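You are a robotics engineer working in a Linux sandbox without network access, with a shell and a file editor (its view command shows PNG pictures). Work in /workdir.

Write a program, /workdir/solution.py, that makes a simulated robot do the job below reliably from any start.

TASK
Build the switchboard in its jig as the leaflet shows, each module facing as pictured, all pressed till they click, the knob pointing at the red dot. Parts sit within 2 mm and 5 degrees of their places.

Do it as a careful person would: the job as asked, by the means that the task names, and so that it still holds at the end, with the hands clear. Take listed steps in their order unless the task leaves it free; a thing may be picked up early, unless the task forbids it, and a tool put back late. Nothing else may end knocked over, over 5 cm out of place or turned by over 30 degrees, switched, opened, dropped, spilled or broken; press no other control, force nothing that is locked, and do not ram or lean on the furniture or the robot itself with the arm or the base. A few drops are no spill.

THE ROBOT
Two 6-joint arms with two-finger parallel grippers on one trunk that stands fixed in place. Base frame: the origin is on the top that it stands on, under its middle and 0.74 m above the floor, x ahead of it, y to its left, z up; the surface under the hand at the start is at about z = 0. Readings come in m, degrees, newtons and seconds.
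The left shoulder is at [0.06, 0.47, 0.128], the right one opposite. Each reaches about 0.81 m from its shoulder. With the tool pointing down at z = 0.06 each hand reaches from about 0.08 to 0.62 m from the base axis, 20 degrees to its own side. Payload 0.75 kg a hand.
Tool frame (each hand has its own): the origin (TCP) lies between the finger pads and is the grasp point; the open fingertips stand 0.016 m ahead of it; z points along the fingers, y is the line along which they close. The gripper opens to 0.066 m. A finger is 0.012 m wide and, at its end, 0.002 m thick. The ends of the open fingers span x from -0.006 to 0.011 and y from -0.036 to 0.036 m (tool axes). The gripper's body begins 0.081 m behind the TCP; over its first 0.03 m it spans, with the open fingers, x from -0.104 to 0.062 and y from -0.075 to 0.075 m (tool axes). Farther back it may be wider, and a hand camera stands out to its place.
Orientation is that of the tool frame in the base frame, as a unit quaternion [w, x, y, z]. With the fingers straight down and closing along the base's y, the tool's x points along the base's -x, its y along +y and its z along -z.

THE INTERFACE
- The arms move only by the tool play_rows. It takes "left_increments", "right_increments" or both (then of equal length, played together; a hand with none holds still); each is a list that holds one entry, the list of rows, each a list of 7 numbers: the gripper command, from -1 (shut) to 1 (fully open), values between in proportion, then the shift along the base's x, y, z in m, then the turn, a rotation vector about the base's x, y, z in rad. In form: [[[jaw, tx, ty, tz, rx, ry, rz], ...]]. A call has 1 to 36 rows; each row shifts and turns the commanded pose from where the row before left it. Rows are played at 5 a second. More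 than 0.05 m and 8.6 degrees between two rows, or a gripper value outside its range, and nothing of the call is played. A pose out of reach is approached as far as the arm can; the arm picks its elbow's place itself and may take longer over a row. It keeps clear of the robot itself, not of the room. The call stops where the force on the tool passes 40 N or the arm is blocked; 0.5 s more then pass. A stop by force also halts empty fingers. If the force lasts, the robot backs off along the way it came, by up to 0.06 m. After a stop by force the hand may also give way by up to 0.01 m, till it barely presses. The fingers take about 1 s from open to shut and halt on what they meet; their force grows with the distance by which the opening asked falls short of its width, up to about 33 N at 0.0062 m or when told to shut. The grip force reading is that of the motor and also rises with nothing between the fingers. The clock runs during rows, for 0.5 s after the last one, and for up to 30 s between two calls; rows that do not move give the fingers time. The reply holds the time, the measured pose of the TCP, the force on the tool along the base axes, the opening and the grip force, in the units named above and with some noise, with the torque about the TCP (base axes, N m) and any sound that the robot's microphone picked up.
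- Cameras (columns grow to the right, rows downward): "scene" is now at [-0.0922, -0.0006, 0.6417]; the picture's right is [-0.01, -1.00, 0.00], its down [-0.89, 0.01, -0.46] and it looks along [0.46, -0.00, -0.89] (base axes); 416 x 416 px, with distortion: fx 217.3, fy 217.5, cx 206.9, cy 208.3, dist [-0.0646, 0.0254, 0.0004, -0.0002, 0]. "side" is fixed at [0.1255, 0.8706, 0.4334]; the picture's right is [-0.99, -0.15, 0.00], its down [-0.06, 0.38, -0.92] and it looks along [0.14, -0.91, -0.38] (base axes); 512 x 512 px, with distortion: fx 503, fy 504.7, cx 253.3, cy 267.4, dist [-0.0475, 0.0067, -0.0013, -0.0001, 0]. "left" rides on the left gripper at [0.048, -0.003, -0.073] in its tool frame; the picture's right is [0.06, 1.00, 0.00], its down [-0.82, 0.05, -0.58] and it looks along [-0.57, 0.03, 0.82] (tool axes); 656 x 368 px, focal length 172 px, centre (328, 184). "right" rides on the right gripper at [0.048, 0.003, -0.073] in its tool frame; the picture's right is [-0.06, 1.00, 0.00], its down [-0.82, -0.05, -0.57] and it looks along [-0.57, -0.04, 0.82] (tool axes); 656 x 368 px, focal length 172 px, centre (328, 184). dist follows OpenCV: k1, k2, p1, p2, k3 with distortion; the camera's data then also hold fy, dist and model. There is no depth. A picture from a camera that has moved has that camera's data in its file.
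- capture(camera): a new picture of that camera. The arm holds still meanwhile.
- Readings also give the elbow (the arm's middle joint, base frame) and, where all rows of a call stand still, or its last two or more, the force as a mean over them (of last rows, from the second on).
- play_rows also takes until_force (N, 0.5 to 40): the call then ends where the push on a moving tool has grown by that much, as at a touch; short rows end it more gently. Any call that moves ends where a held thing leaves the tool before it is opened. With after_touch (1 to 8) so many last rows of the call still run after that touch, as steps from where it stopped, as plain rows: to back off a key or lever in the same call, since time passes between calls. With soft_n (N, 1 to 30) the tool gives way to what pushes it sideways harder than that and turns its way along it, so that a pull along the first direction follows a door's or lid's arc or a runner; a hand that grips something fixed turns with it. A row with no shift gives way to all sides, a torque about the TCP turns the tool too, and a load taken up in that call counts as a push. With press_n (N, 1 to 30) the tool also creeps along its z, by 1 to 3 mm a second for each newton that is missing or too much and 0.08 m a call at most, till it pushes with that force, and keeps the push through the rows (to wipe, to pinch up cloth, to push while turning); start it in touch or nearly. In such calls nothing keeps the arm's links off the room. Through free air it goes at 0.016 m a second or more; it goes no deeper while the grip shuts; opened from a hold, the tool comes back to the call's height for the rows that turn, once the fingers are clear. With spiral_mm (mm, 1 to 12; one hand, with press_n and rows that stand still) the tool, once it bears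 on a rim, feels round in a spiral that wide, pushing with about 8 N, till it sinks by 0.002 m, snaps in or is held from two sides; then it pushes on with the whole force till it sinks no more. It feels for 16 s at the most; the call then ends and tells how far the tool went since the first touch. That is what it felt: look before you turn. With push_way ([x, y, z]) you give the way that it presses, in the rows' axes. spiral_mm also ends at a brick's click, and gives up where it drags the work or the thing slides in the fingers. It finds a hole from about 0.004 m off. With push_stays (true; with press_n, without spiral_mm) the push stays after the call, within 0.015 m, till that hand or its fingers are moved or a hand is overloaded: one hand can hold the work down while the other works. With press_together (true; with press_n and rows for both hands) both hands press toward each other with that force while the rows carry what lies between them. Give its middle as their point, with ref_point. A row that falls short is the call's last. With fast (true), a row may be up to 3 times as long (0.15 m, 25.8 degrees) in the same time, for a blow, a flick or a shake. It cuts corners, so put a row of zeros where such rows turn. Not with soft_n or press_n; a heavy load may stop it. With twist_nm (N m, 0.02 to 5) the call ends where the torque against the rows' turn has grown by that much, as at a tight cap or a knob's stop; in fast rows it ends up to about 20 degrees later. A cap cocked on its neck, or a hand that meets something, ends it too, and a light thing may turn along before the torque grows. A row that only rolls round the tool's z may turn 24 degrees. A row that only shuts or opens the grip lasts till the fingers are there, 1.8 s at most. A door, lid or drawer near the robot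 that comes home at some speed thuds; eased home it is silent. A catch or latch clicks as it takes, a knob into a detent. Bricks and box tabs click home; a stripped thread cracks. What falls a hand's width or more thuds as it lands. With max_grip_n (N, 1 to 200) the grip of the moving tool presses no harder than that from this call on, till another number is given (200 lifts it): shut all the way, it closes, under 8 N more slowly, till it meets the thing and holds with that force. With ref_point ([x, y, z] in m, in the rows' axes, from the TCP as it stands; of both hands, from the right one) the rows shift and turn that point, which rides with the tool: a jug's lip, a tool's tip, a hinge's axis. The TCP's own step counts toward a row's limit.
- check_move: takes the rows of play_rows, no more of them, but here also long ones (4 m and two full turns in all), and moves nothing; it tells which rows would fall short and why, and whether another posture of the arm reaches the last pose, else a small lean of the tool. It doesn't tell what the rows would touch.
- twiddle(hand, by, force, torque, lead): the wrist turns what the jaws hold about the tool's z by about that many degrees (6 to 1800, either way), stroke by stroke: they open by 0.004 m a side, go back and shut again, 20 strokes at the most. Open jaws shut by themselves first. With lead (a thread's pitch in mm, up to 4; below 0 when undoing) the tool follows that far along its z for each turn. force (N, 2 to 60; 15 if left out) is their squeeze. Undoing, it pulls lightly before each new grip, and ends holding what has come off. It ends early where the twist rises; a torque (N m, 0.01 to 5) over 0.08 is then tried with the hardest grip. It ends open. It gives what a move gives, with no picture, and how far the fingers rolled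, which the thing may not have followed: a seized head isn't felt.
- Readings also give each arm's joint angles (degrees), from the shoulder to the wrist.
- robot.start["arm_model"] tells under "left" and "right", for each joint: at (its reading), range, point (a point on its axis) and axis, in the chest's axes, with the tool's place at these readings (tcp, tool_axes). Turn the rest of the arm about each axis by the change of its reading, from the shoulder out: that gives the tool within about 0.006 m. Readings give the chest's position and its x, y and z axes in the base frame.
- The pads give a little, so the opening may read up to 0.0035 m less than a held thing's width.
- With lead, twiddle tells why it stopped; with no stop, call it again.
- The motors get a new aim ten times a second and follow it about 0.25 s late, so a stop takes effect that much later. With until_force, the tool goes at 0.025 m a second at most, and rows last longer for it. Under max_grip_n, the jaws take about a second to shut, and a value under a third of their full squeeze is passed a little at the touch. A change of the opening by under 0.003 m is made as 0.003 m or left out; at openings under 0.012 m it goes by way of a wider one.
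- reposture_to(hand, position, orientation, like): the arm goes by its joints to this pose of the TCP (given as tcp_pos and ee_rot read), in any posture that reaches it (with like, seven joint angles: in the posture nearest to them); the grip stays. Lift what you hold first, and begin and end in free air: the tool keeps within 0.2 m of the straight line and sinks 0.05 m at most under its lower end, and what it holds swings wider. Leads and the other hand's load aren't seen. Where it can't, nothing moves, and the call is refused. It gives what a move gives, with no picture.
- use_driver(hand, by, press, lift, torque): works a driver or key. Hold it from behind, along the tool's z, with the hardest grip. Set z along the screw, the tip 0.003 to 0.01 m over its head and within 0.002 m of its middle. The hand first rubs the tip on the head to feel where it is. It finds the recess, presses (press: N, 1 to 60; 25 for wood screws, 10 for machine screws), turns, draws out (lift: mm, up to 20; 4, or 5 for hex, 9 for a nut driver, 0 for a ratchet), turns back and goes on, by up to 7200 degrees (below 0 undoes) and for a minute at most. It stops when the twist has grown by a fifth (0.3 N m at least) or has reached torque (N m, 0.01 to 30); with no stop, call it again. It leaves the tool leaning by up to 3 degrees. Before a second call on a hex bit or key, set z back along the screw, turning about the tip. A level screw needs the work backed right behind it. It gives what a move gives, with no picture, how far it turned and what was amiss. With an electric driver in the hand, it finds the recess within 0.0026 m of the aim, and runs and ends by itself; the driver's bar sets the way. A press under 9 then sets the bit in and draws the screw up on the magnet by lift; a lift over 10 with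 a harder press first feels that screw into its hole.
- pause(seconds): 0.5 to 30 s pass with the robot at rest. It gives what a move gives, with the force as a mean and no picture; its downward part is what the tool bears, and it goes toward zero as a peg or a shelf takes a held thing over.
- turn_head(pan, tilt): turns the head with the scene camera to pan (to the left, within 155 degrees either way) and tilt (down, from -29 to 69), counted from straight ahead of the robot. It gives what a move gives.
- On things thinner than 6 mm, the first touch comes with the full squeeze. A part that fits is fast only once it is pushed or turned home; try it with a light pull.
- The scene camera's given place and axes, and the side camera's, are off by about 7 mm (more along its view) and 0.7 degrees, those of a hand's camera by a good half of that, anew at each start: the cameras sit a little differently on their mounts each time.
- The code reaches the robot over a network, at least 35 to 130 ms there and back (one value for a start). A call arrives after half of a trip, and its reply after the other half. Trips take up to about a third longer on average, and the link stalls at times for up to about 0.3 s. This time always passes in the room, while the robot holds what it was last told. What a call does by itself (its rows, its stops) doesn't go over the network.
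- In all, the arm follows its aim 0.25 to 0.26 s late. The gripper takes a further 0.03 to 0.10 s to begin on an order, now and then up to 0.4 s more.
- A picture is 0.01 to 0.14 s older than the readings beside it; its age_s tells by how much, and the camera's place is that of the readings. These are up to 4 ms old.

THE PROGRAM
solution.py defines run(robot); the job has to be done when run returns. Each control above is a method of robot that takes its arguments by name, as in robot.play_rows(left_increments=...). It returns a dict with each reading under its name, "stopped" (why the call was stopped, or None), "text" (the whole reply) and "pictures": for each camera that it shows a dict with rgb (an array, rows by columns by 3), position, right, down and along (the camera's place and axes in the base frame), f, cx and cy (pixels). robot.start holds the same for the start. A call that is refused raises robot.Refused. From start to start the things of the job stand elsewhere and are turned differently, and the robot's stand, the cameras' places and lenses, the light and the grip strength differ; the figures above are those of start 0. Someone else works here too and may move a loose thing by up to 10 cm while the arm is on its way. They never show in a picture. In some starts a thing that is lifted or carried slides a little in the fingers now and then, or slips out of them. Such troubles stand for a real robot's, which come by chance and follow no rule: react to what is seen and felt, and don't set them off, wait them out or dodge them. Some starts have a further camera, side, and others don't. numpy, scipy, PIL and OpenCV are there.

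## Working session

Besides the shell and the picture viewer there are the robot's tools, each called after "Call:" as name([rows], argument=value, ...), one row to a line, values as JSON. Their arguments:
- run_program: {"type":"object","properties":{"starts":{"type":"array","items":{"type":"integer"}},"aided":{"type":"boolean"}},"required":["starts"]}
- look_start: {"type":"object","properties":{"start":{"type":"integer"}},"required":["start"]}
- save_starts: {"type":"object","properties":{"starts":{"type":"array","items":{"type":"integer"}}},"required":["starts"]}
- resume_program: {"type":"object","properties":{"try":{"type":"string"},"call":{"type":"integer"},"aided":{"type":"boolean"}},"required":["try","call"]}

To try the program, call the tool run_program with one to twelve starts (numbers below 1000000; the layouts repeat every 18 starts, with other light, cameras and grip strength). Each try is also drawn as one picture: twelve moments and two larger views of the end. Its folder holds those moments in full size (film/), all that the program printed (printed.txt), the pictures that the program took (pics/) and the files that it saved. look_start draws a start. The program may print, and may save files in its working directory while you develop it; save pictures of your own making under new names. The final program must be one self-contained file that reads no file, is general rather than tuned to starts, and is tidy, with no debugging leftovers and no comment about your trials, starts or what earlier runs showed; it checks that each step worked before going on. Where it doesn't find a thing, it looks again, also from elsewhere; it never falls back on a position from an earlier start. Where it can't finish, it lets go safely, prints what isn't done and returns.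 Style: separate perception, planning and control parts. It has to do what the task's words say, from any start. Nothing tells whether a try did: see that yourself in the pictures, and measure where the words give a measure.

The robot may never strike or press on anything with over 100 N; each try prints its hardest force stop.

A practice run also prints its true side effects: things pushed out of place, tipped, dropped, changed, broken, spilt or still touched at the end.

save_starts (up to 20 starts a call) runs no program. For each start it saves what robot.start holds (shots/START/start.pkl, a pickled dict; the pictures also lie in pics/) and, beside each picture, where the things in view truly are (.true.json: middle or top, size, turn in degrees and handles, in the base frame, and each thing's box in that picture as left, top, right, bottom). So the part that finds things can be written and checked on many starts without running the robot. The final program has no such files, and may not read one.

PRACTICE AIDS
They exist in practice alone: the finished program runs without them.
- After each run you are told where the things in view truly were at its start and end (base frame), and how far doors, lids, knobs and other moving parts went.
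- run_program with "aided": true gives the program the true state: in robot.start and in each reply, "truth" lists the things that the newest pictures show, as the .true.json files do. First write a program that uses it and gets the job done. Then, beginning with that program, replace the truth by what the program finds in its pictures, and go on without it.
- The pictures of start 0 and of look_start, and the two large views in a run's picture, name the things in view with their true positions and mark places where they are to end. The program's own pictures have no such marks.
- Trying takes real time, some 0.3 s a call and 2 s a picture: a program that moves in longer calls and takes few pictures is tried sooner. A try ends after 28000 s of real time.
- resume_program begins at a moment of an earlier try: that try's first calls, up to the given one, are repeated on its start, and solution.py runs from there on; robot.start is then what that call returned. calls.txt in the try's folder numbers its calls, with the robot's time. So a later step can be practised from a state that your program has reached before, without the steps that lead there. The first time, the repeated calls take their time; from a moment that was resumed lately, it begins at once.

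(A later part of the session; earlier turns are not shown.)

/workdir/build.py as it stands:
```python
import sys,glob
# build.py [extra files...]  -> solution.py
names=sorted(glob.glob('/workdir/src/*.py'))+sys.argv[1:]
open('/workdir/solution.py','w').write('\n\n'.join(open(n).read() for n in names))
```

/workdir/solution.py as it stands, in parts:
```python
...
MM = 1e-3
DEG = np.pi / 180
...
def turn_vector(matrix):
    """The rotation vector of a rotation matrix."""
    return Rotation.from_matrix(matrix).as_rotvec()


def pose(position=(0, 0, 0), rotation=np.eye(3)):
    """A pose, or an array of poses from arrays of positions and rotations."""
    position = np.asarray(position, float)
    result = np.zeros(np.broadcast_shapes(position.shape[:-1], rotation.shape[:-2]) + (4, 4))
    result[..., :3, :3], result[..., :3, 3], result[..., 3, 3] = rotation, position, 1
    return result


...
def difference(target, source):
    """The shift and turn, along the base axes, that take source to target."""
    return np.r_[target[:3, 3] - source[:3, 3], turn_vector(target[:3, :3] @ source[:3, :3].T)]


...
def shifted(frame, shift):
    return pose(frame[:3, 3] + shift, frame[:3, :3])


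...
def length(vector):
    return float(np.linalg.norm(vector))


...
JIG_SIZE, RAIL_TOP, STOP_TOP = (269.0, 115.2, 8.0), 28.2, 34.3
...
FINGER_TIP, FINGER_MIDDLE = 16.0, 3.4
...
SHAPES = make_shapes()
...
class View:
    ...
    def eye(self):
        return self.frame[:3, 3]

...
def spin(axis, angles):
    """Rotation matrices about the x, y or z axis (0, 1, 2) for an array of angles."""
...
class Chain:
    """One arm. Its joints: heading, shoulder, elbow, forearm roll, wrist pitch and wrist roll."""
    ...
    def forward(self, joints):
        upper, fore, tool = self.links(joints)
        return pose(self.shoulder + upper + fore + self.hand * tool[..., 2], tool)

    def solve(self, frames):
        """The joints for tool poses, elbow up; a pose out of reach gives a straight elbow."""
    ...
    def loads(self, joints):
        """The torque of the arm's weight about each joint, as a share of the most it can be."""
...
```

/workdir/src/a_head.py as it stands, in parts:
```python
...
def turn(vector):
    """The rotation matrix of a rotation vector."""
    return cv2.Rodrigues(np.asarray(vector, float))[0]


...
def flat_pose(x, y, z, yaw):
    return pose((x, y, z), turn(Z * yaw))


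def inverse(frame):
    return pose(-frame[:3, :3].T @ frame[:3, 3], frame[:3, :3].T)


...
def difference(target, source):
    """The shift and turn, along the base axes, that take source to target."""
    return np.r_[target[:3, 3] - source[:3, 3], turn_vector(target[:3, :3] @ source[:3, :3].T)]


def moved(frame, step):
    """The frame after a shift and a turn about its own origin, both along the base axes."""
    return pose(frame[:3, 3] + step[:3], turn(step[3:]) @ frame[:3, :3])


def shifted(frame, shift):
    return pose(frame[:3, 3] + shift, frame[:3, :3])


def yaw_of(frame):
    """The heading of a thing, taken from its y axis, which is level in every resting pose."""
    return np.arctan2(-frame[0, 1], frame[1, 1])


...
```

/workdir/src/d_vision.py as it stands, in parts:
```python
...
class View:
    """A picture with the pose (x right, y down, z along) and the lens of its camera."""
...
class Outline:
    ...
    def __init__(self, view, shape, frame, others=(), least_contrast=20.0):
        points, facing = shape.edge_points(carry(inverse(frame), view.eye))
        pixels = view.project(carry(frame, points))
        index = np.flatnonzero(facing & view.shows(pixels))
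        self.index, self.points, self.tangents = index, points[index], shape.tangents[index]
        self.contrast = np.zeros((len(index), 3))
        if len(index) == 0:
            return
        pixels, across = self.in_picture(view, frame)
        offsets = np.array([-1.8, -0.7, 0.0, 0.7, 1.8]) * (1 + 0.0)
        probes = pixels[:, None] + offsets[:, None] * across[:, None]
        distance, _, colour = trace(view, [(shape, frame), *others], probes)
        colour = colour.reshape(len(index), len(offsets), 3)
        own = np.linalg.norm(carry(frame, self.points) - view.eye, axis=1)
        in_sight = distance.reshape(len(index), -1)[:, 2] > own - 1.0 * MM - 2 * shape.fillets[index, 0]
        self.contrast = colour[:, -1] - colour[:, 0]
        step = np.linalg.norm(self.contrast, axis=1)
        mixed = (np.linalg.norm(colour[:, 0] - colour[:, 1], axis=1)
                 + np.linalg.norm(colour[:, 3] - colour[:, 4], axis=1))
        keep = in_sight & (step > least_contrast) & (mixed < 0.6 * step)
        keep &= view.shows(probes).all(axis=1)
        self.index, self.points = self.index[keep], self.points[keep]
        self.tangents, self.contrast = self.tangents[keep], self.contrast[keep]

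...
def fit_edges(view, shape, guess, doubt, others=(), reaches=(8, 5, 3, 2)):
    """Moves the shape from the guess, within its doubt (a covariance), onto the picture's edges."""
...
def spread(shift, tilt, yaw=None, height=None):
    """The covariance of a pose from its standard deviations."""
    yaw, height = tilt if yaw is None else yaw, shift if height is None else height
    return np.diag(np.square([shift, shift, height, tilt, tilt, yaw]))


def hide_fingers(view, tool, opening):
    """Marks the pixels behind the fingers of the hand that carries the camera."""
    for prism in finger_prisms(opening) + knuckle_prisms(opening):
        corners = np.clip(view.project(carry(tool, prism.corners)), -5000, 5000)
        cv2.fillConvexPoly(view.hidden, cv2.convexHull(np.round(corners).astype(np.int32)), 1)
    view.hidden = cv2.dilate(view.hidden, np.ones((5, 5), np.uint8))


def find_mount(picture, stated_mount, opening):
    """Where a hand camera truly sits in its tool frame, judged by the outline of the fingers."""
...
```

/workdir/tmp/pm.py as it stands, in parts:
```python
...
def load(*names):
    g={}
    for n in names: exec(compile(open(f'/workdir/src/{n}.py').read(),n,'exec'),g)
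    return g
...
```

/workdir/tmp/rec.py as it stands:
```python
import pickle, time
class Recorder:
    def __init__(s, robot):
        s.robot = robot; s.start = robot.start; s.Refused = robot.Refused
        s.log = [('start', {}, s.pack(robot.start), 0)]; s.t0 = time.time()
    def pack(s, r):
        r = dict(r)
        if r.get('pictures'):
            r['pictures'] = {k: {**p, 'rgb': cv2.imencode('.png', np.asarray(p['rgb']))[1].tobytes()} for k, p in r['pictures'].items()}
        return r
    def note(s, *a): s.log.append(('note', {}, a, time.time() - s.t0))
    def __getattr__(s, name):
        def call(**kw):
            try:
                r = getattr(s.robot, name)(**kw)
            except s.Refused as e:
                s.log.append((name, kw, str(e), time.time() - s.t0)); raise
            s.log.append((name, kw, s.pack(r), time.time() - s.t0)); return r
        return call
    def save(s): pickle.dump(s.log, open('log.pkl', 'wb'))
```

```bash
cd /workdir; cat > tmp/e2.py <<'E'
def read_pose(r, side):
    w,x,y,z = r[side+'_ee_rot']; return pose(r[side+'_tcp_pos'], Rotation.from_quat([x,y,z,w]).as_matrix())
DOWN=np.diag([-1.,1,-1])
def run(robot):
    R=Recorder(robot)
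    ch={s:Chain(R.start,s) for s in ('left','right')}
    cmd={s:read_pose(R.start,s) for s in ch}
    def go(s,T,tag,hold=3,n=None):
        d=difference(T,cmd[s]); n=n or int(max(1,np.ceil(length(d[:3])/.04),np.ceil(length(d[3:])/(8*DEG))))
        r=R.play_rows(**{s+'_increments':[[[1.0,*map(float,d/n)]]*n+[[1.0,0,0,0,0,0,0]]*hold]}); cmd[s]=T
        R.note(tag,read_pose(r,s),r[s+'_joint angles'],r[s+'_force'])
    try:
        go('left',pose((.3,.47,.25),DOWN),'park',0)
        s='right'; H=spin(2,55*DEG)
        go(s,pose((0.36,-.04,.12),DOWN),'at',0)
        def st(v,tag,hold=3,n=None): go(s,shifted(cmd[s],H@np.array(v)*MM),(tag,v),hold,n)
        st((0,0,-40),'down')
        for i in range(4): st((0,0,0),'zero')
        for i in range(3):
            r=R.pause(seconds=1); R.note('pause',read_pose(r,s),r[s+'_joint angles'],r[s+'_force'])
        for i in range(8): st((0,0,-1),'z')
        for i in range(6): st((0,.5,0),'t')
        for i in range(8): st((0,-.5,0),'t')
        for i in range(8): st((.5,0,0),'r')
        for i in range(10): st((-.7,0,0),'r')
        for k in range(3):
            st((0,0,40),'up',0); st((0,0,-28),'down')
            for i in range(4): st((0,0,-3),'z',0)
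        r=R.capture(camera='right'); print({k:v for k,v in r['pictures']['right'].items() if k!='rgb'},r.keys())
    finally: R.save()
E
python3 build.py tmp/rec.py tmp/e2.py; cat > tmp/t6.py <<'E'
import pickle,numpy as np,sys
g={}; exec(open('/workdir/solution.py').read(),g); globals().update(g)
np.set_printoptions(precision=2,suppress=True,linewidth=200,sign=' ')
L=pickle.load(open(sys.argv[1]+'/log.pkl','rb')); H=spin(2,55*DEG); prev=np.eye(4)
for n,kw,r,t in L:
    if n!='note': continue
    tag,T,q,F=r; d=difference(T,prev); prev=T
    print(tag,(H.T@d[:3]*1000).round(1),np.degrees(H.T@d[3:]).round(1),q[:2]+q[3:],(H.T@F).round(1))
print(L[-1][3])
E
```

```text
(no output)
```

Call:
run_program(starts=[0])

```text
start 0: the program ran to its end; ended at 90 s after 69 calls; force stops 0; side effects: none; picture: runs/009_start0/film.png
truly, at the start (base frame, m): module grid middle [0.228, 0.243, 0.005], turned 94.0 degrees; pilot light middle [0.222, -0.102, 0.011], turned -67.0 degrees; rocker switch middle [0.31, -0.195, 0.011], turned -166.0 degrees; rocker switch middle [0.371, -0.369, 0.011], turned -105.0 degrees; rocker switch middle [0.471, -0.175, 0.011], turned -147.0 degrees; fan regulator middle [0.13, -0.191, 0.019], turned 57.0 degrees; outlet module middle [0.192, -0.292, 0.015], turned 153.0 degrees; regulator knob middle [0.404, -0.283, 0.007], turned -153.0 degrees; face plate middle [0.48, 0.301, 0.005], turned -120.0 degrees; switchboard leaflet middle [0.633, -0.078, 0.133], turned -95.0 degrees
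truly, at the end (base frame, m): module grid middle [0.228, 0.243, 0.005], turned 94.0 degrees; pilot light middle [0.222, -0.102, 0.011], turned -67.0 degrees; rocker switch middle [0.31, -0.195, 0.011], turned -166.0 degrees; rocker switch middle [0.371, -0.369, 0.011], turned -105.0 degrees; rocker switch middle [0.471, -0.175, 0.011], turned -147.0 degrees; fan regulator middle [0.13, -0.191, 0.019], turned 57.0 degrees; outlet module middle [0.192, -0.292, 0.015], turned 153.0 degrees; regulator knob middle [0.404, -0.283, 0.007], turned -153.0 degrees; face plate middle [0.48, 0.301, 0.005], turned -120.0 degrees; switchboard leaflet middle [0.633, -0.078, 0.133], turned -95.0 degrees
{'position': array([ 0.3093, -0.0424,  0.1456]), 'right': array([0.0615, 0.9982, 0.0012]), 'down': array([ 0.8179, -0.0511,  0.5731]), 'along': array([ 0.572 , -0.0342, -0.8195]), 'f': 172.2, 'cx': 328.0, 'cy': 184.0, 'age_s': 0.033} dict_keys(['stopped', 'text', 'taken', 'pictures'])
```

```bash
cd /workdir; python3 tmp/t6.py $(ls -d runs/*_start0 | tail -1)
```

```text
park [ 556.9   19.3  253.8] [-147.1 -102.8    0.9] [0.3, -21.2, 106.6, 0.5, 95.3, 0.2] [ 2.4 -3.3  2. ]
at [-389.9 -341.  -132.5] [-0.1 -0.3  0.1] [54.6, 34.8, 59.0, 0.1, 86.8, 54.6] [-8.7  0.5 -1.8]
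('down', (0, 0, -40)) [  5.3   1.1 -36.3] [-0.1 -1.1 -0. ] [54.8, 36.2, 63.5, 0.1, 79.8, 54.8] [ 1.9 -0.3  2.8]
('zero', (0, 0, 0)) [-0.3 -0.1 -0.5] [ 0.1  0.1  0. ] [54.8, 36.2, 63.5, 0.1, 79.8, 54.8] [ 1.9  0.5  1.9]
('zero', (0, 0, 0)) [-0.1  0.2 -0.5] [ 0.  0.  0.] [54.8, 36.3, 63.6, 0.1, 79.8, 54.8] [ 0.8 -0.2  2.1]
('zero', (0, 0, 0)) [-0.1  0.2 -0.8] [-0.1  0.1 -0. ] [54.8, 36.3, 63.6, 0.1, 79.7, 54.8] [ 0.8 -0.9  1.9]
('zero', (0, 0, 0)) [-0.2  0.1 -0.4] [ 0.  0.  0.] [54.8, 36.3, 63.7, 0.1, 79.7, 54.8] [-0.7 -0.1  1.6]
pause [ 0.1  0.1 -0.5] [ 0.1  0.1  0. ] [54.8, 36.3, 63.7, 0.1, 79.7, 54.8] [ 0.2 -0.3  2. ]
pause [-0.1  0.1 -0.3] [-0.1  0.1 -0. ] [54.8, 36.4, 63.7, 0.1, 79.7, 54.8] [-0.7 -0.2  0.8]
pause [-0.2  0.2 -0.2] [ 0.  0.  0.] [54.8, 36.4, 63.7, 0.1, 79.7, 54.8] [-0.7 -0.6  1.1]
('z', (0, 0, -1)) [ 0.   0.  -0.3] [ 0.  0.  0.] [54.8, 36.4, 63.8, 0.1, 79.7, 54.8] [ 0.1  1.1  1.7]
('z', (0, 0, -1)) [ 0.   0.  -0.1] [ 0.  0.  0.] [54.8, 36.4, 63.8, 0.1, 79.6, 54.8] [ 0.1 -0.3  1.2]
('z', (0, 0, -1)) [ 0.3 -0.  -1.1] [ 0.1 -0.1  0. ] [54.9, 36.4, 63.9, 0.1, 79.3, 54.8] [ 0.1 -0.7  0.3]
('z', (0, 0, -1)) [ 0.1  0.1 -0.5] [ 0.  0.  0.] [54.9, 36.5, 64.0, 0.1, 79.3, 54.8] [ 1.3  0.3  2. ]
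('z', (0, 0, -1)) [ 0.4  0.3 -0.6] [-0.1 -0.1 -0. ] [54.9, 36.5, 64.1, 0.1, 79.0, 54.8] [ 1.6  0.1  2.3]
('z', (0, 0, -1)) [-0.1  0.1 -1.1] [ 0.  0.  0.] [54.9, 36.6, 64.1, 0.1, 78.9, 54.8] [ 1.4 -1.   2.6]
('z', (0, 0, -1)) [ 0.2  0.  -1. ] [ 0.  0.  0.] [54.9, 36.6, 64.2, 0.1, 78.8, 54.8] [-0.1  0.   2.1]
('z', (0, 0, -1)) [-0.5  0.7 -1.4] [ 0.  0.  0.] [55.0, 36.7, 64.4, 0.1, 78.6, 55.0] [ 2.8 -0.9  1.9]
('t', (0, 0.5, 0)) [-0.2  0.1 -0.4] [ 0.1  0.1  0. ] [55.0, 36.7, 64.5, 0.1, 78.5, 55.0] [-0.2  0.5  1.7]
('t', (0, 0.5, 0)) [ 0.2  0.  -0.4] [ 0.  0.  0.] [55.0, 36.7, 64.5, 0.1, 78.5, 55.0] [ 0.2  0.6  1.7]
('t', (0, 0.5, 0)) [-0.5  1.  -0.8] [-0.1  0.1 -0. ] [55.1, 36.7, 64.7, 0.1, 78.4, 55.1] [ 3.8  0.3  2.8]
('t', (0, 0.5, 0)) [-0.2  0.1 -0.5] [ 0.  0.  0.] [55.1, 36.7, 64.7, 0.1, 78.4, 55.1] [ 2.5 -0.9  1.7]
('t', (0, 0.5, 0)) [ 0.1  0.4 -0.2] [ 0.1  0.1  0. ] [55.1, 36.8, 64.7, 0.1, 78.4, 55.1] [-1.9  0.   0.5]
('t', (0, 0.5, 0)) [ 0.1  0.6 -0.2] [ 0.  0.  0.] [55.2, 36.8, 64.7, 0.1, 78.4, 55.2] [-2.5 -1.   0.8]
('t', (0, -0.5, 0)) [ 0.   0.1  0. ] [ 0.  0.  0.] [55.2, 36.8, 64.7, 0.1, 78.4, 55.2] [-4.3 -0.8 -0.1]
('t', (0, -0.5, 0)) [ 0.   0.  -0.2] [ 0.  0.  0.] [55.2, 36.8, 64.7, 0.1, 78.4, 55.2] [-1.6 -0.   0.2]
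('t', (0, -0.5, 0)) [ 0.   0.  -0.4] [-0.1  0.1  0. ] [55.2, 36.8, 64.7, 0.1, 78.4, 55.2] [-0.7  1.1 -0.1]
('t', (0, -0.5, 0)) [ 0.1  0.1 -0.1] [ 0.  0.  0.] [55.2, 36.9, 64.7, 0.1, 78.4, 55.2] [-2.8  0.6  0.7]
('t', (0, -0.5, 0)) [-0.2 -0.1 -0.3] [ 0.  0.  0.] [55.2, 36.9, 64.7, 0.1, 78.3, 55.2] [ 1.2  0.4  0.8]
('t', (0, -0.5, 0)) [-0.2 -1.3 -0.3] [ 0.   0.  -0.1] [55.1, 36.9, 64.7, 0.1, 78.3, 55.1] [ 0.2  0.5  0.8]
('t', (0, -0.5, 0)) [-0.1 -0.1 -0.3] [ 0.1  0.1  0. ] [55.1, 36.9, 64.8, 0.1, 78.3, 55.1] [ 0.9  0.   1. ]
('t', (0, -0.5, 0)) [-0.1 -0.1 -0.1] [-0.1  0.1  0. ] [55.1, 36.9, 64.8, 0.1, 78.3, 55.1] [ 1.1  0.2  0.9]
('r', (0.5, 0, 0)) [ 0.   0.  -0.2] [ 0.  0.  0.] [55.1, 36.9, 64.8, 0.1, 78.3, 55.1] [-2.8  0.6  0.9]
('r', (0.5, 0, 0)) [ 0.1 -0.2  0.1] [ 0.  0.  0.] [55.1, 37.0, 64.8, 0.1, 78.3, 55.1] [-5.1 -0.4 -1. ]
('r', (0.5, 0, 0)) [ 0.2 -0.1  0.1] [ 0.  0.  0.] [55.0, 37.0, 64.7, 0.1, 78.3, 55.1] [-5.4  0.  -0.8]
('r', (0.5, 0, 0)) [ 1.  -0.   0.9] [-0.  -0.2 -0. ] [55.0, 37.0, 64.5, 0.1, 78.4, 55.1] [-8.   0.1 -1.3]
('r', (0.5, 0, 0)) [ 0.2 -0.1  0. ] [ 0.1 -0.1  0. ] [55.0, 37.1, 64.4, 0.1, 78.4, 55.0] [-6.7  0.5 -1. ]
('r', (0.5, 0, 0)) [ 0.6 -0.2  0. ] [ 0.  0.  0.] [55.0, 37.2, 64.1, 0.1, 78.6, 55.0] [-8.5 -0.2 -0.4]
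('r', (0.5, 0, 0)) [ 0.2 -0.1  0.2] [ 0.  0.  0.] [55.0, 37.3, 64.0, 0.1, 78.6, 55.0] [-8.   0.8 -0.8]
('r', (0.5, 0, 0)) [ 0.2  0.   0.1] [ 0.  0.  0.] [55.0, 37.3, 63.9, 0.1, 78.6, 55.0] [-7.  -1.2 -0.3]
('r', (-0.7, 0, 0)) [ 0.2 -0.1  0.1] [-0.1 -0.1 -0. ] [55.0, 37.3, 63.9, 0.1, 78.6, 55.0] [-6.1 -0.6 -0.9]
('r', (-0.7, 0, 0)) [ 0.1  0.1 -0.5] [ 0.1  0.1  0. ] [55.0, 37.3, 63.9, 0.1, 78.6, 55.0] [-1.2  0.3  0.2]
('r', (-0.7, 0, 0)) [-1.2 -0.1 -1.2] [-0.   0.3  0. ] [55.0, 37.3, 64.1, 0.1, 78.6, 55.0] [ 3.9  0.9  0.9]
('r', (-0.7, 0, 0)) [-0.1 -0.1 -0.3] [ 0.  0.  0.] [55.0, 37.3, 64.2, 0.1, 78.6, 55.0] [ 1.1  0.9  1.1]
('r', (-0.7, 0, 0)) [-0.5  0.  -0.4] [ 0.   0.2  0. ] [55.0, 37.3, 64.3, 0.1, 78.6, 55.0] [ 4.2  0.3  1.8]
('r', (-0.7, 0, 0)) [-1.   0.  -1.9] [ 0.   0.2  0. ] [55.0, 37.3, 64.7, 0.1, 78.4, 55.0] [ 4.5  0.1  2.1]
('r', (-0.7, 0, 0)) [-1.  -0.2 -1.4] [-0.   0.3  0. ] [55.0, 37.3, 64.9, 0.1, 78.3, 55.0] [ 6.2 -0.7  1.6]
('r', (-0.7, 0, 0)) [-1.2  0.3 -1.9] [-0.1  0.1  0. ] [55.0, 37.3, 65.3, 0.1, 78.1, 55.0] [ 6.7 -0.2  0.6]
('r', (-0.7, 0, 0)) [-0.2 -0.1 -0.2] [ 0.  0.  0.] [55.0, 37.3, 65.4, 0.1, 78.1, 55.0] [ 6.2 -0.   1. ]
('r', (-0.7, 0, 0)) [-1.3 -0.3 -2.1] [ 0.   0.2 -0. ] [54.9, 37.3, 65.9, 0.1, 77.8, 55.0] [ 7.6 -0.5  1.2]
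('up', (0, 0, 40)) [-1.8 -0.7 28.8] [ 0.   1.1  0. ] [54.9, 36.4, 61.8, 0.1, 83.9, 54.9] [-1.7 -0.1 -4.1]
('down', (0, 0, -28)) [  1.6  -0.1 -14.1] [-0.1 -1.3 -0. ] [54.9, 36.3, 64.6, 0.1, 79.8, 54.9] [ 5.6 -0.2  0.4]
('z', (0, 0, -3)) [ 0.5 -0.  -0.7] [ 0.1 -0.2 -0. ] [54.9, 36.3, 64.8, 0.1, 79.5, 54.9] [ 6.8  0.   1. ]
('z', (0, 0, -3)) [-0.2 -0.1 -2.3] [-0.1 -0.1  0. ] [54.8, 36.3, 65.2, 0.1, 78.9, 54.9] [ 3.8  0.8  1.9]
('z', (0, 0, -3)) [ 1.1  0.  -0.3] [-0.1 -0.3  0. ] [54.8, 36.3, 65.3, 0.1, 78.5, 54.9] [ 4.4 -0.3  2.3]
('z', (0, 0, -3)) [-0.3  0.2 -2.5] [ 0.1 -0.1 -0. ] [54.8, 36.3, 65.8, 0.1, 77.9, 54.9] [ 4.9 -1.4  2.9]
('up', (0, 0, 40)) [-3.2 -0.  19.7] [-0.1  1.9  0. ] [54.9, 36.4, 61.9, 0.1, 83.8, 54.9] [-1.5 -1.  -3. ]
('down', (0, 0, -28)) [  2.6   0.1 -12.8] [ 0.2 -1.4 -0. ] [54.9, 36.3, 64.5, 0.1, 79.8, 54.9] [ 5.7 -0.1  2.2]
('z', (0, 0, -3)) [ 0.   0.  -1.5] [-0.1 -0.1  0. ] [54.9, 36.3, 64.8, 0.1, 79.4, 54.9] [ 4.9  0.4  1.9]
('z', (0, 0, -3)) [ 0.5  0.1 -1.1] [-0.  -0.2 -0. ] [54.9, 36.3, 65.1, 0.1, 78.9, 54.9] [ 5.1  0.4  1.3]
('z', (0, 0, -3)) [-0.1 -0.1 -2.6] [ 0.  -0.3 -0. ] [54.9, 36.3, 65.5, 0.1, 78.3, 54.9] [ 4.1 -0.4  1.6]
('z', (0, 0, -3)) [ 0.5  0.1 -1. ] [-0.  -0.2 -0. ] [54.9, 36.3, 65.8, 0.1, 77.9, 54.9] [ 2.9 -0.2  1.3]
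('up', (0, 0, 40)) [-3.8  0.2 19.9] [-0.   2.1  0. ] [54.9, 36.3, 61.9, 0.1, 83.9, 54.9] [-1.6 -0.  -3.7]
('down', (0, 0, -28)) [  0.8  -0.2 -15.3] [ 0.1 -1.1 -0. ] [54.9, 36.2, 65.0, 0.1, 79.8, 54.9] [ 7.7  0.3  1.2]
('z', (0, 0, -3)) [ 0.6 -0.2 -0.8] [ 0.  -0.3 -0. ] [54.9, 36.2, 65.2, 0.1, 79.3, 54.9] [ 7.1 -0.3  0.9]
('z', (0, 0, -3)) [ 1.   0.5 -0.3] [-0.  -0.2  0. ] [54.9, 36.2, 65.3, 0.1, 79.0, 54.9] [ 5.5 -0.5  2. ]
('z', (0, 0, -3)) [ 0.6 -0.2 -1.3] [-0.1 -0.3  0. ] [54.9, 36.2, 65.5, 0.1, 78.5, 54.9] [ 4.7  0.4  1.8]
('z', (0, 0, -3)) [-0.4 -0.  -2.4] [ 0.1 -0.1 -0. ] [54.9, 36.2, 66.0, 0.1, 77.9, 54.9] [ 5.1 -0.2  2.1]
112.64767861366272
```

```bash
cd /workdir; cat > tmp/t7.py <<'E'
import pickle,numpy as np,sys
g={}; exec(open('/workdir/solution.py').read(),g); globals().update(g)
np.set_printoptions(precision=2,suppress=True,linewidth=200,sign=' ')
def jac(ch,q): 
    T=ch.forward(q); return np.array([difference(ch.forward(q+1e-5*e),T)/1e-5 for e in np.eye(6)]).T
for run in ('008_start0','008_start3'):
  for side in ('left','right'):
    L=pickle.load(open(f'runs/{run}/log.pkl','rb')); ch=Chain(L[0][2],side); A=[];y=[];pc=None
    for n,kw,r,t in L:
        if n!='note': continue
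        tag,d,st=r; c,a=d[side]
        if tag[0]=='big' and not(tag[1]==2 and tag[2]<0):
            s=np.sign(c-pc); J=jac(ch,a); ld=ch.loads(a); T=ch.forward(a)
            cols=[J[:,0]*s[0],J[:,1]*s[1],J[:,1]*s[1]*abs(ld[1]),J[:,2]*s[2],J[:,3]*s[3],J[:,4]*s[4],J[:,5]*s[5]]+[J[:,i]*ld[i] for i in (1,2,3,4)]
            cols=[k*DEG for k in cols]+[np.r_[e*MM,0,0,0] for e in np.eye(3)]+[np.r_[0,0,0,T[:3,:3]@e*DEG] for e in np.eye(3)]
            W=np.array([1000]*3+[200]*3); A.append(np.array(cols).T*W[:,None]); y.append(difference(ch.forward(c),T)*W)
        pc=c
    A=np.vstack(A);y=np.concatenate(y); x=np.linalg.solve(A.T@A+np.eye(A.shape[1])*.03,A.T@y)
    T0=read_pose(L[0][2],side)
    print(run,side,'play',x[:7],'sag',x[7:11],'eps',x[11:],'start',np.degrees(turn_vector(DOWN.T@T0[:3,:3])),'rms',np.sqrt(((y-A@x).reshape(-1,6)**2).mean(0)))
E
python3 tmp/t7.py
```

```text
008_start0 left play [ 0.12  0.59  0.84  0.25  0.16  0.17  0.15] sag [-1.71 -0.6  -0.11 -0.29] eps [ 0.47 -0.36 -8.21 -0.89  0.64 -0.15] start [-0.46  0.34  0.  ] rms [ 1.08  0.91  0.57  0.49  0.45  0.52]
008_start0 right play [ 0.13  0.55  0.63  0.38  0.12  0.22  0.15] sag [-1.69 -0.66 -0.34 -0.24] eps [-0.63  0.01 -8.02  0.89  0.79  0.08] start [ 0.57  0.46 -0.11] rms [ 0.76  0.6   0.89  0.47  0.33  0.49]
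008_start3 left play [ 0.13  0.74  0.55  0.21  0.17  0.08  0.17] sag [-1.73 -0.63 -0.71 -0.38] eps [  0.88  -1.39 -10.79  -1.01   0.87  -0.04] start [-0.57  0.46  0.11] rms [ 1.13  1.08  1.22  0.41  0.5   0.55]
008_start3 right play [ 0.14  0.67  0.7   0.39  0.14  0.14  0.14] sag [-1.87 -0.61 -0.38 -0.11] eps [-0.25 -0.45 -7.1   0.71  0.85 -0.02] start [ 0.46  0.46 -0.11] rms [ 0.97  0.79  0.86  0.45  0.47  0.43]
```

```bash
cd /workdir; cat >> src/f_chain.py <<'E'


class ArmModel:
    """Turns an arm's readings into the true pose of its tool, learning from what its camera sees."""

    DOUBT = np.r_[np.full(6, 3 * DEG), np.full(4, 2 * DEG), np.full(6, 8 * MM), np.full(2, 0.5 * DEG)]

    def __init__(self, chain):
        self.chain = chain
        self.errors = np.zeros(len(self.DOUBT))
        self.sightings = []

    def _parts(self, errors):
        """Zero errors of the joints, their bending under load, the base's and the tool's offset."""
        return errors[:6], np.r_[0, errors[6:10], 0], errors[10:13], pose(errors[13:16], turn([*errors[16:], 0]))

    def tool(self, joints, errors=None):
        zero, bending, base, tip = self._parts(self.errors if errors is None else errors)
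        return pose(base) @ self.chain.forward(joints + zero + bending * self.chain.loads(joints)) @ tip

    def joints(self, tools):
        zero, bending, base, tip = self._parts(self.errors)
        joints = self.chain.solve(pose(-base) @ tools @ inverse(tip)) - zero
        return joints - bending * self.chain.loads(joints - bending * self.chain.loads(joints))

    def learn(self, joints, in_tool, expected, doubt):
        """Takes in that a thing seen at in_tool should stand at expected, within a covariance."""
        self.sightings.append((joints, in_tool, expected, np.linalg.inv(np.linalg.cholesky(doubt))))
        joints, in_tool, expected, whitening = (np.array(column) for column in zip(*self.sightings))

        def misfit(errors):
            return np.einsum("nij,nj->ni", whitening, difference(self.tool(joints, errors) @ in_tool, expected))

        for _ in range(3):
            now = misfit(self.errors)
            trust = np.repeat(1 / (1 + np.sum(now ** 2, axis=1) / 25), 6)
            slopes = np.array([(misfit(self.errors + 1e-3 * step) - now).ravel() / 1e-3
                               for step in np.diag(self.DOUBT)])
            pull = (slopes * trust) @ now.ravel() + self.errors / self.DOUBT
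            self.errors -= self.DOUBT * np.linalg.solve((slopes * trust) @ slopes.T + np.eye(len(pull)), pull)
E
python3 - <<'E'
s=open('/workdir/src/a_head.py').read()
s=s.replace('''    return np.r_[target[:3, 3] - source[:3, 3], turn_vector(target[:3, :3] @ source[:3, :3].T)]
''','''    rotation = target[..., :3, :3] @ np.swapaxes(source[..., :3, :3], -1, -2)
    return np.concatenate([target[..., :3, 3] - source[..., :3, 3], turn_vector(rotation)], axis=-1)
''')
s=s.replace('''    """The rotation matrix of a rotation vector."""
    return cv2.Rodrigues(np.asarray(vector, float))[0]
''','''    """The rotation matrix of a rotation vector."""
    return Rotation.from_rotvec(vector).as_matrix()
''')
s=s.replace('''    return pose(frame[:3, 3] + step[:3], turn(step[3:]) @ frame[:3, :3])
''','''    return pose(frame[..., :3, 3] + step[..., :3], turn(step[..., 3:]) @ frame[..., :3, :3])
''')
s=s.replace('''    return pose(frame[:3, 3] + shift, frame[:3, :3])
''','''    return pose(frame[..., :3, 3] + shift, frame[..., :3, :3])


def straight_path(start, end, stride, swing=6 * DEG):
    """Poses from just after start to end, at most a stride and a swing apart."""
    step = difference(end, start)
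    count = int(np.ceil(max(length(step[:3]) / stride, length(step[3:]) / swing, 1)))
    return moved(start, np.outer(np.arange(1, count + 1) / count, step))
''')
open('/workdir/src/a_head.py','w').write(s)
s=open('/workdir/src/d_vision.py').read()
s=s.replace(' * (1 + 0.0)','')
open('/workdir/src/d_vision.py','w').write(s)
E
cat > src/h_arm.py <<'E'
# ======================================================================================
# Control: moving an arm whose joints are soft and have friction
# ======================================================================================

FULL_OPENING = 66 * MM
MOST_ROWS, LONGEST_ROW, WIDEST_ROW = 36, 48 * MM, 8.4 * DEG


class Arm:
    """Aims each motor beyond its goal by the joint's sag and play, and corrects by the readings."""

    SAG = np.array([0, -1.75, -0.62, -0.35, -0.25, 0]) * DEG
    PLAY = np.array([0.13, 0.62, 0.30, 0.15, 0.17, 0.15]) * DEG
    PLAY_UNDER_LOAD = np.array([0, 0.68, 0, 0, 0, 0]) * DEG

    def __init__(self, robot, side):
        self.robot, self.side = robot, side
        self.chain = Chain(robot.start, side)
        self.model = ArmModel(self.chain)
        self.jaw, self.sounds = FULL_OPENING, []
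        self._read(robot.start)
        drawn = robot.start["arm_model"][side]
        axes = Rotation.from_matrix(np.transpose(drawn["tool_axes"])).as_matrix()
        self.stated_mount = inverse(pose(robot.start[side + "_tcp_pos"], axes)) @ View(robot.start["pictures"][side]).frame
        self.mount = self.stated_mount
        self.slack, self.bias = np.zeros(6), np.zeros(6)
        self.aim = self.joints + self._lead(self.joints, self.slack)

    @property
    def tool(self):
        """The true pose of the tool."""
        return self.model.tool(self.joints)

    def _read(self, reply):
        w, x, y, z = reply[self.side + "_ee_rot"]
        self.joints = self.chain.solve(pose(reply[self.side + "_tcp_pos"], Rotation.from_quat([x, y, z, w]).as_matrix()))
        self.opening = reply[self.side + "_grip_width"]
        self.force = np.array(reply.get(self.side + "_mean force", reply[self.side + "_force"]))

    def _play(self, joints):
        return self.PLAY + self.PLAY_UNDER_LOAD * np.abs(self.chain.loads(joints))

    def _lead(self, joints, slack):
        """How far the motors must aim beyond the joints, with the slack (-1 to 1) taken up."""
        return self.SAG * self.chain.loads(joints) + slack * self._play(joints) + self.bias

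    def _feel_slack(self):
        self.slack = np.clip((self.aim - self.joints - self._lead(self.joints, 0)) / self._play(self.joints), -1, 1)

    def _send(self, aims, rest, **options):
        """Plays the rows that take the motors through these aims. Tells whether all were played."""
        frames = [self.chain.forward(self.aim)]
        for frame in self.chain.forward(np.reshape(aims, (-1, 6))):
            frames.extend(straight_path(frames[-1], frame, LONGEST_ROW, WIDEST_ROW))
        frames = np.array(frames + frames[-1:] * rest)
        jaw = 2 * self.jaw / FULL_OPENING - 1
        rows = [[jaw, *step] for step in difference(frames[1:], frames[:-1]).tolist()]
        for first in range(0, len(rows), MOST_ROWS):
            reply = self.robot.play_rows(**{self.side + "_increments": [rows[first:first + MOST_ROWS]]}, **options)
            self._read(reply)
            self.reply = reply
            if reply["stopped"]:
                self.aim = self.joints + self._lead(self.joints, 0)
                self._feel_slack()
                return False
        self.aim = self.chain.solve(frames[-1])
        return True

    def follow_joints(self, path, rest=0, free=True, **options):
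        """Takes the joints along a path, a row for each entry; free says that nothing is in the way."""
        aims, previous, slack = [], self.joints, self.slack
        for joints in path:
            step = joints - previous
            slack = slack + np.minimum(np.abs(step) / (0.4 * self.PLAY), 1) * (np.sign(step) - slack)
            aims.append(joints + self._lead(joints, slack))
            previous = joints
        done = self._send(aims, rest, **options)
        if done and free:
            self.slack = slack
            self.bias = self.bias + self.aim - self.joints - self._lead(self.joints, slack)
        else:
            self._feel_slack()
        return done

    def follow(self, path, **options):
        return self.follow_joints(self.model.joints(np.array(path)), **options)

    def go(self, target, stride=25 * MM, **options):
        return self.follow(straight_path(self.tool, target, stride), **options)

    def trim(self, target, within, point=np.zeros(3), tries=4):
        """Brings a point of the tool sideways onto its target, by the wrist rather than the stiff joints."""
        scale = np.array([0.2 * MM, 0.2 * MM, 1.0 * MM, 0.4 * DEG, 0.4 * DEG, 0.15 * DEG])
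        freedom = np.array([0.1, 0.08, 0.15, 0.6, 0.6, 1.0]) * DEG
        for _ in range(tries):
            now = self.tool @ pose(point)
            error = difference(target @ pose(point), now) / scale
            if max(length(error[:2]), *np.abs(error[2:]) / 2) < within / scale[0]:
                return True
            slopes = difference(self.model.tool(self.joints + np.diag(freedom)) @ pose(point), now) / scale
            ease = 1 / max(1.0, length(error) / 8) ** 2
            step = freedom * np.linalg.solve(slopes @ slopes.T + ease * np.eye(6), slopes @ error)
            self.follow_joints([self.joints + step], rest=1)
        return False

    def set_jaw(self, opening, rest=1, **options):
        self.jaw = float(np.clip(opening, 0, FULL_OPENING))
        self._send([], rest, **options)
        self._feel_slack()

    def look(self):
        picture = self.robot.capture(camera=self.side)["pictures"][self.side]
        self.joints = self.chain.solve(View(picture).frame @ inverse(self.stated_mount))
        self._feel_slack()
        view = View(picture, self.tool @ self.mount)
        hide_fingers(view, self.tool, self.opening)
        return view
E
cat > tmp/xlib.py <<'E'
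DOWN=np.diag([-1.,1,-1])
PINCH=pose((FINGER_MIDDLE*MM,0,FINGER_TIP*MM))
KIND={'module grid':'grid','pilot light':'pilot','rocker switch':'rocker','fan regulator':'regulator','outlet module':'outlet','regulator knob':'knob','face plate':'plate'}
def extra(r): return [l for l in r['text'].split('\n') if not l.startswith(('left_','right_','clock','chest','head','left joints','right joints'))]
def mmdeg(d): return np.r_[d[:3]*1000,np.degrees(d[3:])].round(2)
def down(p,yaw,tilt=(0,0,0)): return pose(p,turn(np.array(tilt,float))@spin(2,yaw)@DOWN)
def transit(arm,T,z=0.13):
    a=arm.tool; up=shifted(a,Z*max(0,z-a[2,3])); over=shifted(T,Z*max(0,z-T[2,3]))
    q0,q1=arm.model.joints(up),arm.model.joints(over)
    n=int(max(2,np.ceil(np.abs(q1-q0).max()/(6*DEG)),np.ceil(length(up[:3,3]-over[:3,3])/.035)))
    mid=arm.model.tool(np.linspace(q0,q1,n+1)[1:]); mid[:,:3,3]=np.linspace(up[:3,3],over[:3,3],n+1)[1:]
    P=list(straight_path(a,up,.03))+list(mid)+list(straight_path(over,T,.03))
    return arm.follow(P,rest=1)
def feasible(arm,T):
    q=np.degrees(arm.model.joints(T)); return q[2]>20 and abs(q[5])<168 and 20<q[4]<120 and q[1]>-165 and q[1]<-11
def fit_doubt(fit):
    return np.linalg.inv(fit.information+np.linalg.inv(spread(50*MM,20*DEG)))+spread(.6*MM,.25*DEG)
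def search(view,shape,guess,doubt,others=(),r=0.01,yaws=(0,)):
    best=None
    for dy in yaws:
      for a,b in [(0,0)]+[(r*np.cos(t),r*np.sin(t)) for t in np.arange(6)*np.pi/3]:
        f=fit_edges(view,shape,moved(guess,np.array([a,b,0,0,0,dy])),doubt,others,reaches=(12,8,5,3,2))
        if best is None or f.agreement>best.agreement: best=f
        if best.agreement>.88: return best
    return best
def setup(R,jig):
    arms={s:Arm(R,s) for s in ('left','right')}
    for s,a in arms.items():
        a.park=down(a.chain.shoulder*[1,1,0]+[.25,0,.25],0); transit(a,a.park)
    v=View(R.capture(camera='scene')['pictures']['scene'])
    f=search(v,SHAPES['jig'],jig,spread(15*MM,1*DEG,5*DEG,8*MM)); c=v.eye+(f.frame[:3,3]-v.eye)*v.eye[2]/(v.eye[2]-f.frame[2,3])
    jig=flat_pose(c[0],c[1],0,yaw_of(f.frame)); print('jig',f.agreement,c.round(4),np.degrees(yaw_of(jig)))
    for s,a in arms.items():
        hd=np.arctan2(*(jig[:3,3]-a.chain.shoulder)[1::-1]); H=spin(2,hd)
        transit(a,down(a.chain.shoulder*[1,1,0]+H@[.25,0,.10],hd))
        pic=R.capture(camera=s)['pictures'][s]; a.mount,ag=find_mount(pic,a.stated_mount,a.opening); print(s,'mount',ag)
        for k,(dr,dt,z,yaw,tr,tt) in enumerate([(-.05,0,.15,0,0,0),(-.03,.03,.11,80,0,0),(-.04,-.03,.12,-80,0,0),(-.08,0,.13,0,0,-25),(-.06,.04,.13,0,-25,0),(-.06,-.04,.13,-30,25,0),(-.01,0,.10,-150,0,-10)]):
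            T=down(jig[:3,3]+H@[dr,dt,z],hd+yaw*DEG,H@[tr*DEG,tt*DEG,0])
            if not feasible(a,T): print('skip',k); continue
            transit(a,T,.1); v=a.look()
            f=search(v,SHAPES['jig'],jig,spread(20*MM,5*DEG) if k<2 else spread(8*MM,3*DEG),r=.015,yaws=(0,.1,-.1))
            print(s,k,round(f.agreement,2),mmdeg(difference(f.frame,jig)))
            if f.agreement>.7: a.model.learn(a.joints,inverse(a.tool)@f.frame,jig,fit_doubt(f))
        transit(a,a.park)
    return arms,jig
def lying(x,y,yaw,side):
    R=turn(Z*yaw)@turn(Y*side*85*DEG)
    return pose(np.array([x,y,0.011])-R@np.array([0,0,.0165]),R)
E
cat > tmp/e3.py <<'E'
def run(robot):
    R=Recorder(robot); np.set_printoptions(suppress=True,linewidth=200)
    try:
        arms,jig=setup(R,flat_pose(.337,-.035,0,-np.pi/2))
        pickle.dump((jig,{s:(a.mount,a.model.errors,a.model.sightings,a.aim,a.slack,a.bias) for s,a in arms.items()}),open('state.pkl','wb'))
        a=arms['left']; g=flat_pose(.228,.243,0,94*DEG)
        G=[pose((-11.5*MM,0,2.5*MM),spin(2,k*np.pi/2)@DOWN)@inverse(PINCH) for k in (1,-1)]
        seat=jig@pose((0,0,RAIL_TOP*MM))
        G=[x for x in G if feasible(a,g@x) and feasible(a,seat@x)][0]
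        transit(a,shifted(g@G,Z*.08),.1)
        for h in (.03,.012):
            v=a.look(); f=search(v,SHAPES['grid'],g,spread(6*MM,1*DEG,3*DEG,3*MM)); print('grid',f.agreement,mmdeg(difference(f.frame,g))); g=f.frame
            a.jaw=.044; a.go(shifted(g@G,Z*h),rest=2); print(mmdeg(difference(a.tool,shifted(g@G,Z*h))))
        a.go(g@G,stride=.004,rest=2); print('at grasp',mmdeg(difference(a.tool,g@G)),a.force)
        a.set_jaw(0); print('grip',a.opening,extra(a.reply),a.reply['left_gripper_force'])
        a.go(shifted(a.tool,Z*.04),stride=.01,rest=2)
        v=a.look(); f=fit_edges(v,SHAPES['grid'],a.tool@inverse(G),spread(3*MM,3*DEG)); held=inverse(a.tool)@f.frame
        print('held',f.agreement,mmdeg(difference(f.frame,a.tool@inverse(G))))
        transit(a,shifted(seat,Z*.03)@inverse(held),.11)
        for h in (.014,.009,.009):
            v=a.look(); f=fit_edges(v,SHAPES['grid'],a.tool@held,spread(2*MM,2*DEG),[(SHAPES['jig'],jig)]); held=inverse(a.tool)@f.frame
            fj=fit_edges(v,SHAPES['jig'],jig,spread(3*MM,.7*DEG),[(SHAPES['grid'],f.frame)]); print('jig',fj.agreement,fj.count,mmdeg(difference(fj.frame,jig)))
            jig=fj.frame; seat=jig@pose((0,0,RAIL_TOP*MM)); print('  grid',f.agreement,f.count,mmdeg(difference(f.frame,seat)))
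            T=shifted(seat,Z*h)@inverse(held); a.go(T,stride=.005,rest=2); print('  went',mmdeg(difference(a.tool,T)))
            for i in range(3):
                ok=a.trim(T,.3*MM,held[:3,3],tries=1); print('  trim',mmdeg(difference(a.tool,T)))
                if ok: break
        for h in (.005,.002,-.001,-.004):
            T=shifted(seat,Z*h)@inverse(held); a.go(T,stride=.002,rest=3,free=False); print('down',h,mmdeg(difference(a.tool@held,seat)),a.force,extra(a.reply))
        a.look(); a.set_jaw(.04); a.go(shifted(a.tool,Z*.06),stride=.015,rest=2)
        v=a.look(); f=fit_edges(v,SHAPES['grid'],seat,spread(2*MM,2*DEG),[(SHAPES['jig'],jig)]); fj=fit_edges(v,SHAPES['jig'],jig,spread(3*MM,.7*DEG),[(SHAPES['grid'],f.frame)])
        print('end',f.agreement,fj.agreement,mmdeg(difference(f.frame,fj.frame)))
        transit(a,a.park)
    finally: R.save()
E
python3 build.py tmp/rec.py tmp/xlib.py tmp/e3.py; python3 -c "
exec(open('/workdir/solution.py').read())"
```

```text
(no output)
```

Call:
run_program(starts=[0])

```text
start 0: the program ran to its end; ended at 143 s after 72 calls; force stops 0; side effects: none; picture: runs/010_start0/film.png
truly, at the start (base frame, m): module grid middle [0.228, 0.243, 0.005], turned 94.0 degrees; pilot light middle [0.222, -0.102, 0.011], turned -67.0 degrees; rocker switch middle [0.31, -0.195, 0.011], turned -166.0 degrees; rocker switch middle [0.371, -0.369, 0.011], turned -105.0 degrees; rocker switch middle [0.471, -0.175, 0.011], turned -147.0 degrees; fan regulator middle [0.13, -0.191, 0.019], turned 57.0 degrees; outlet module middle [0.192, -0.292, 0.015], turned 153.0 degrees; regulator knob middle [0.404, -0.283, 0.007], turned -153.0 degrees; face plate middle [0.48, 0.301, 0.005], turned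 -120.0 degrees; switchboard leaflet middle [0.633, -0.078, 0.133], turned -95.0 degrees
truly, at the end (base frame, m): module grid middle [0.338, -0.03, 0.035], turned -90.0 degrees; pilot light middle [0.222, -0.102, 0.011], turned -67.0 degrees; rocker switch middle [0.31, -0.195, 0.011], turned -166.0 degrees; rocker switch middle [0.371, -0.369, 0.011], turned -105.0 degrees; rocker switch middle [0.471, -0.175, 0.011], turned -147.0 degrees; fan regulator middle [0.13, -0.191, 0.019], turned 57.0 degrees; outlet module middle [0.192, -0.292, 0.015], turned 153.0 degrees; regulator knob middle [0.404, -0.283, 0.007], turned -153.0 degrees; face plate middle [0.48, 0.301, 0.005], turned -120.0 degrees
jig 0.9843260188087775 [ 0.3378 -0.034   0.    ] -90.23476949407376
left mount 0.9911504424778761
left 0 0.99 [ 4.19 -1.12  0.22  0.89 -3.68 -5.27]
left 1 0.93 [ 3.21  0.66 -0.13 -0.22 -0.56 -0.05]
left 2 0.96 [ 0.94 -0.83 -0.22  0.83  0.32  0.11]
left 3 0.94 [-0.51  3.09  0.13  0.24 -0.6   0.39]
left 4 0.94 [ 0.86  0.49  1.16  0.07 -0.22  0.11]
left 5 0.97 [-0.49  0.61 -1.16 -0.11 -0.07 -0.2 ]
left 6 0.98 [ 0.05 -0.17  0.35  0.05 -0.07  0.02]
right mount 0.9821428571428571
right 0 0.96 [-2.04 -8.16 -0.53 -2.    1.9   0.67]
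right 1 0.96 [ 3.34 -0.68  1.73 -0.54 -0.18 -0.03]
right 2 0.95 [-0.2   0.61 -0.94  0.    0.12  0.  ]
right 3 0.92 [ 0.77  0.66  0.38  0.1   0.31 -0.14]
right 4 0.97 [ 0.5  -0.46  0.31 -0.09  0.04 -0.15]
right 5 0.99 [ 0.14  0.1  -0.24 -0.07  0.08  0.08]
right 6 0.98 [-0.78  1.39  0.48  0.31 -0.08  0.11]
grid 0.9982758620689656 [ 2.24 -4.51 -3.07  0.08 -0.08 -0.27]
[ 0.88 -0.46  0.12 -0.13 -0.03 -0.06]
grid 0.9781746031746031 [ 0.2  -0.06  0.39  0.01 -0.18  0.02]
[ 0.46  1.4  -0.45 -0.05  0.02 -0.  ]
at grasp [-0.81 -0.82  0.96  0.03 -0.06  0.33] [ 0.59 -0.43  2.44]
grip 0.0252 [] 33.2
held 0.8197969543147208 [ 1.23 -0.06 -0.14 -0.3   0.19 -0.21]
jig 0.827922077922078 308 [-0.16  0.14 -0.44 -0.2  -0.12 -0.09]
  grid 0.7403598971722365 389 [-0.55 -0.9  38.24  0.16  0.45 -0.22]
  went [ 0.24  0.76 -3.83  0.78 -0.12  0.01]
  trim [-1.05 -0.17 -3.34  0.44  0.24  0.  ]
  trim [ 1.34  1.15 -2.82  0.65 -0.11  0.  ]
  trim [-0.35 -0.4  -2.89  0.1   0.37  0.12]
jig 0.9128205128205128 195 [-0.    0.36  0.28  0.01  0.11  0.02]
  grid 0.7506631299734748 377 [-0.72 -0.89 10.81 -0.02  0.66  0.05]
  went [-0.85  1.02 -2.7   0.4   0.4   0.03]
  trim [ 1.19 -2.21  1.65 -0.31 -0.49  0.03]
  trim [-0.46  2.32 -3.84  0.63  0.28  0.17]
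  trim [-0.53 -1.27  0.39 -0.3   0.2  -0.09]
jig 0.8961748633879781 183 [ 0.06  0.26 -0.17  0.02 -0.06  0.01]
  grid 0.7506631299734748 377 [-0.67 -1.67  9.7  -0.34  0.35 -0.1 ]
  went [ 0.35 -0.3   0.16 -0.1  -0.07 -0.18]
  trim [-1.18  1.49 -0.92  0.36  0.14 -0.29]
  trim [ 0.54 -1.48  4.33 -0.44 -0.28  0.26]
  trim [ 0.03  0.02  2.33  0.02 -0.18  0.04]
down 0.005 [ 1.02  0.44  4.57 -0.1  -0.07  0.11] [-0.49  0.79  1.06] []
down 0.002 [-0.16  0.17  0.01  0.03  0.15  0.02] [-0.13  0.17  1.2 ] []
down -0.001 [-0.   -0.16 -0.69 -0.09  0.04  0.04] [ 0.53 -1.76  6.65] []
down -0.004 [ 0.08 -0.29 -0.66 -0.21  0.04 -0.07] [ 1.8  -4.05 14.7 ] []
end 0.8808988764044944 0.8808664259927798 [ 0.    0.11 27.47  0.04  0.17 -0.01]
```

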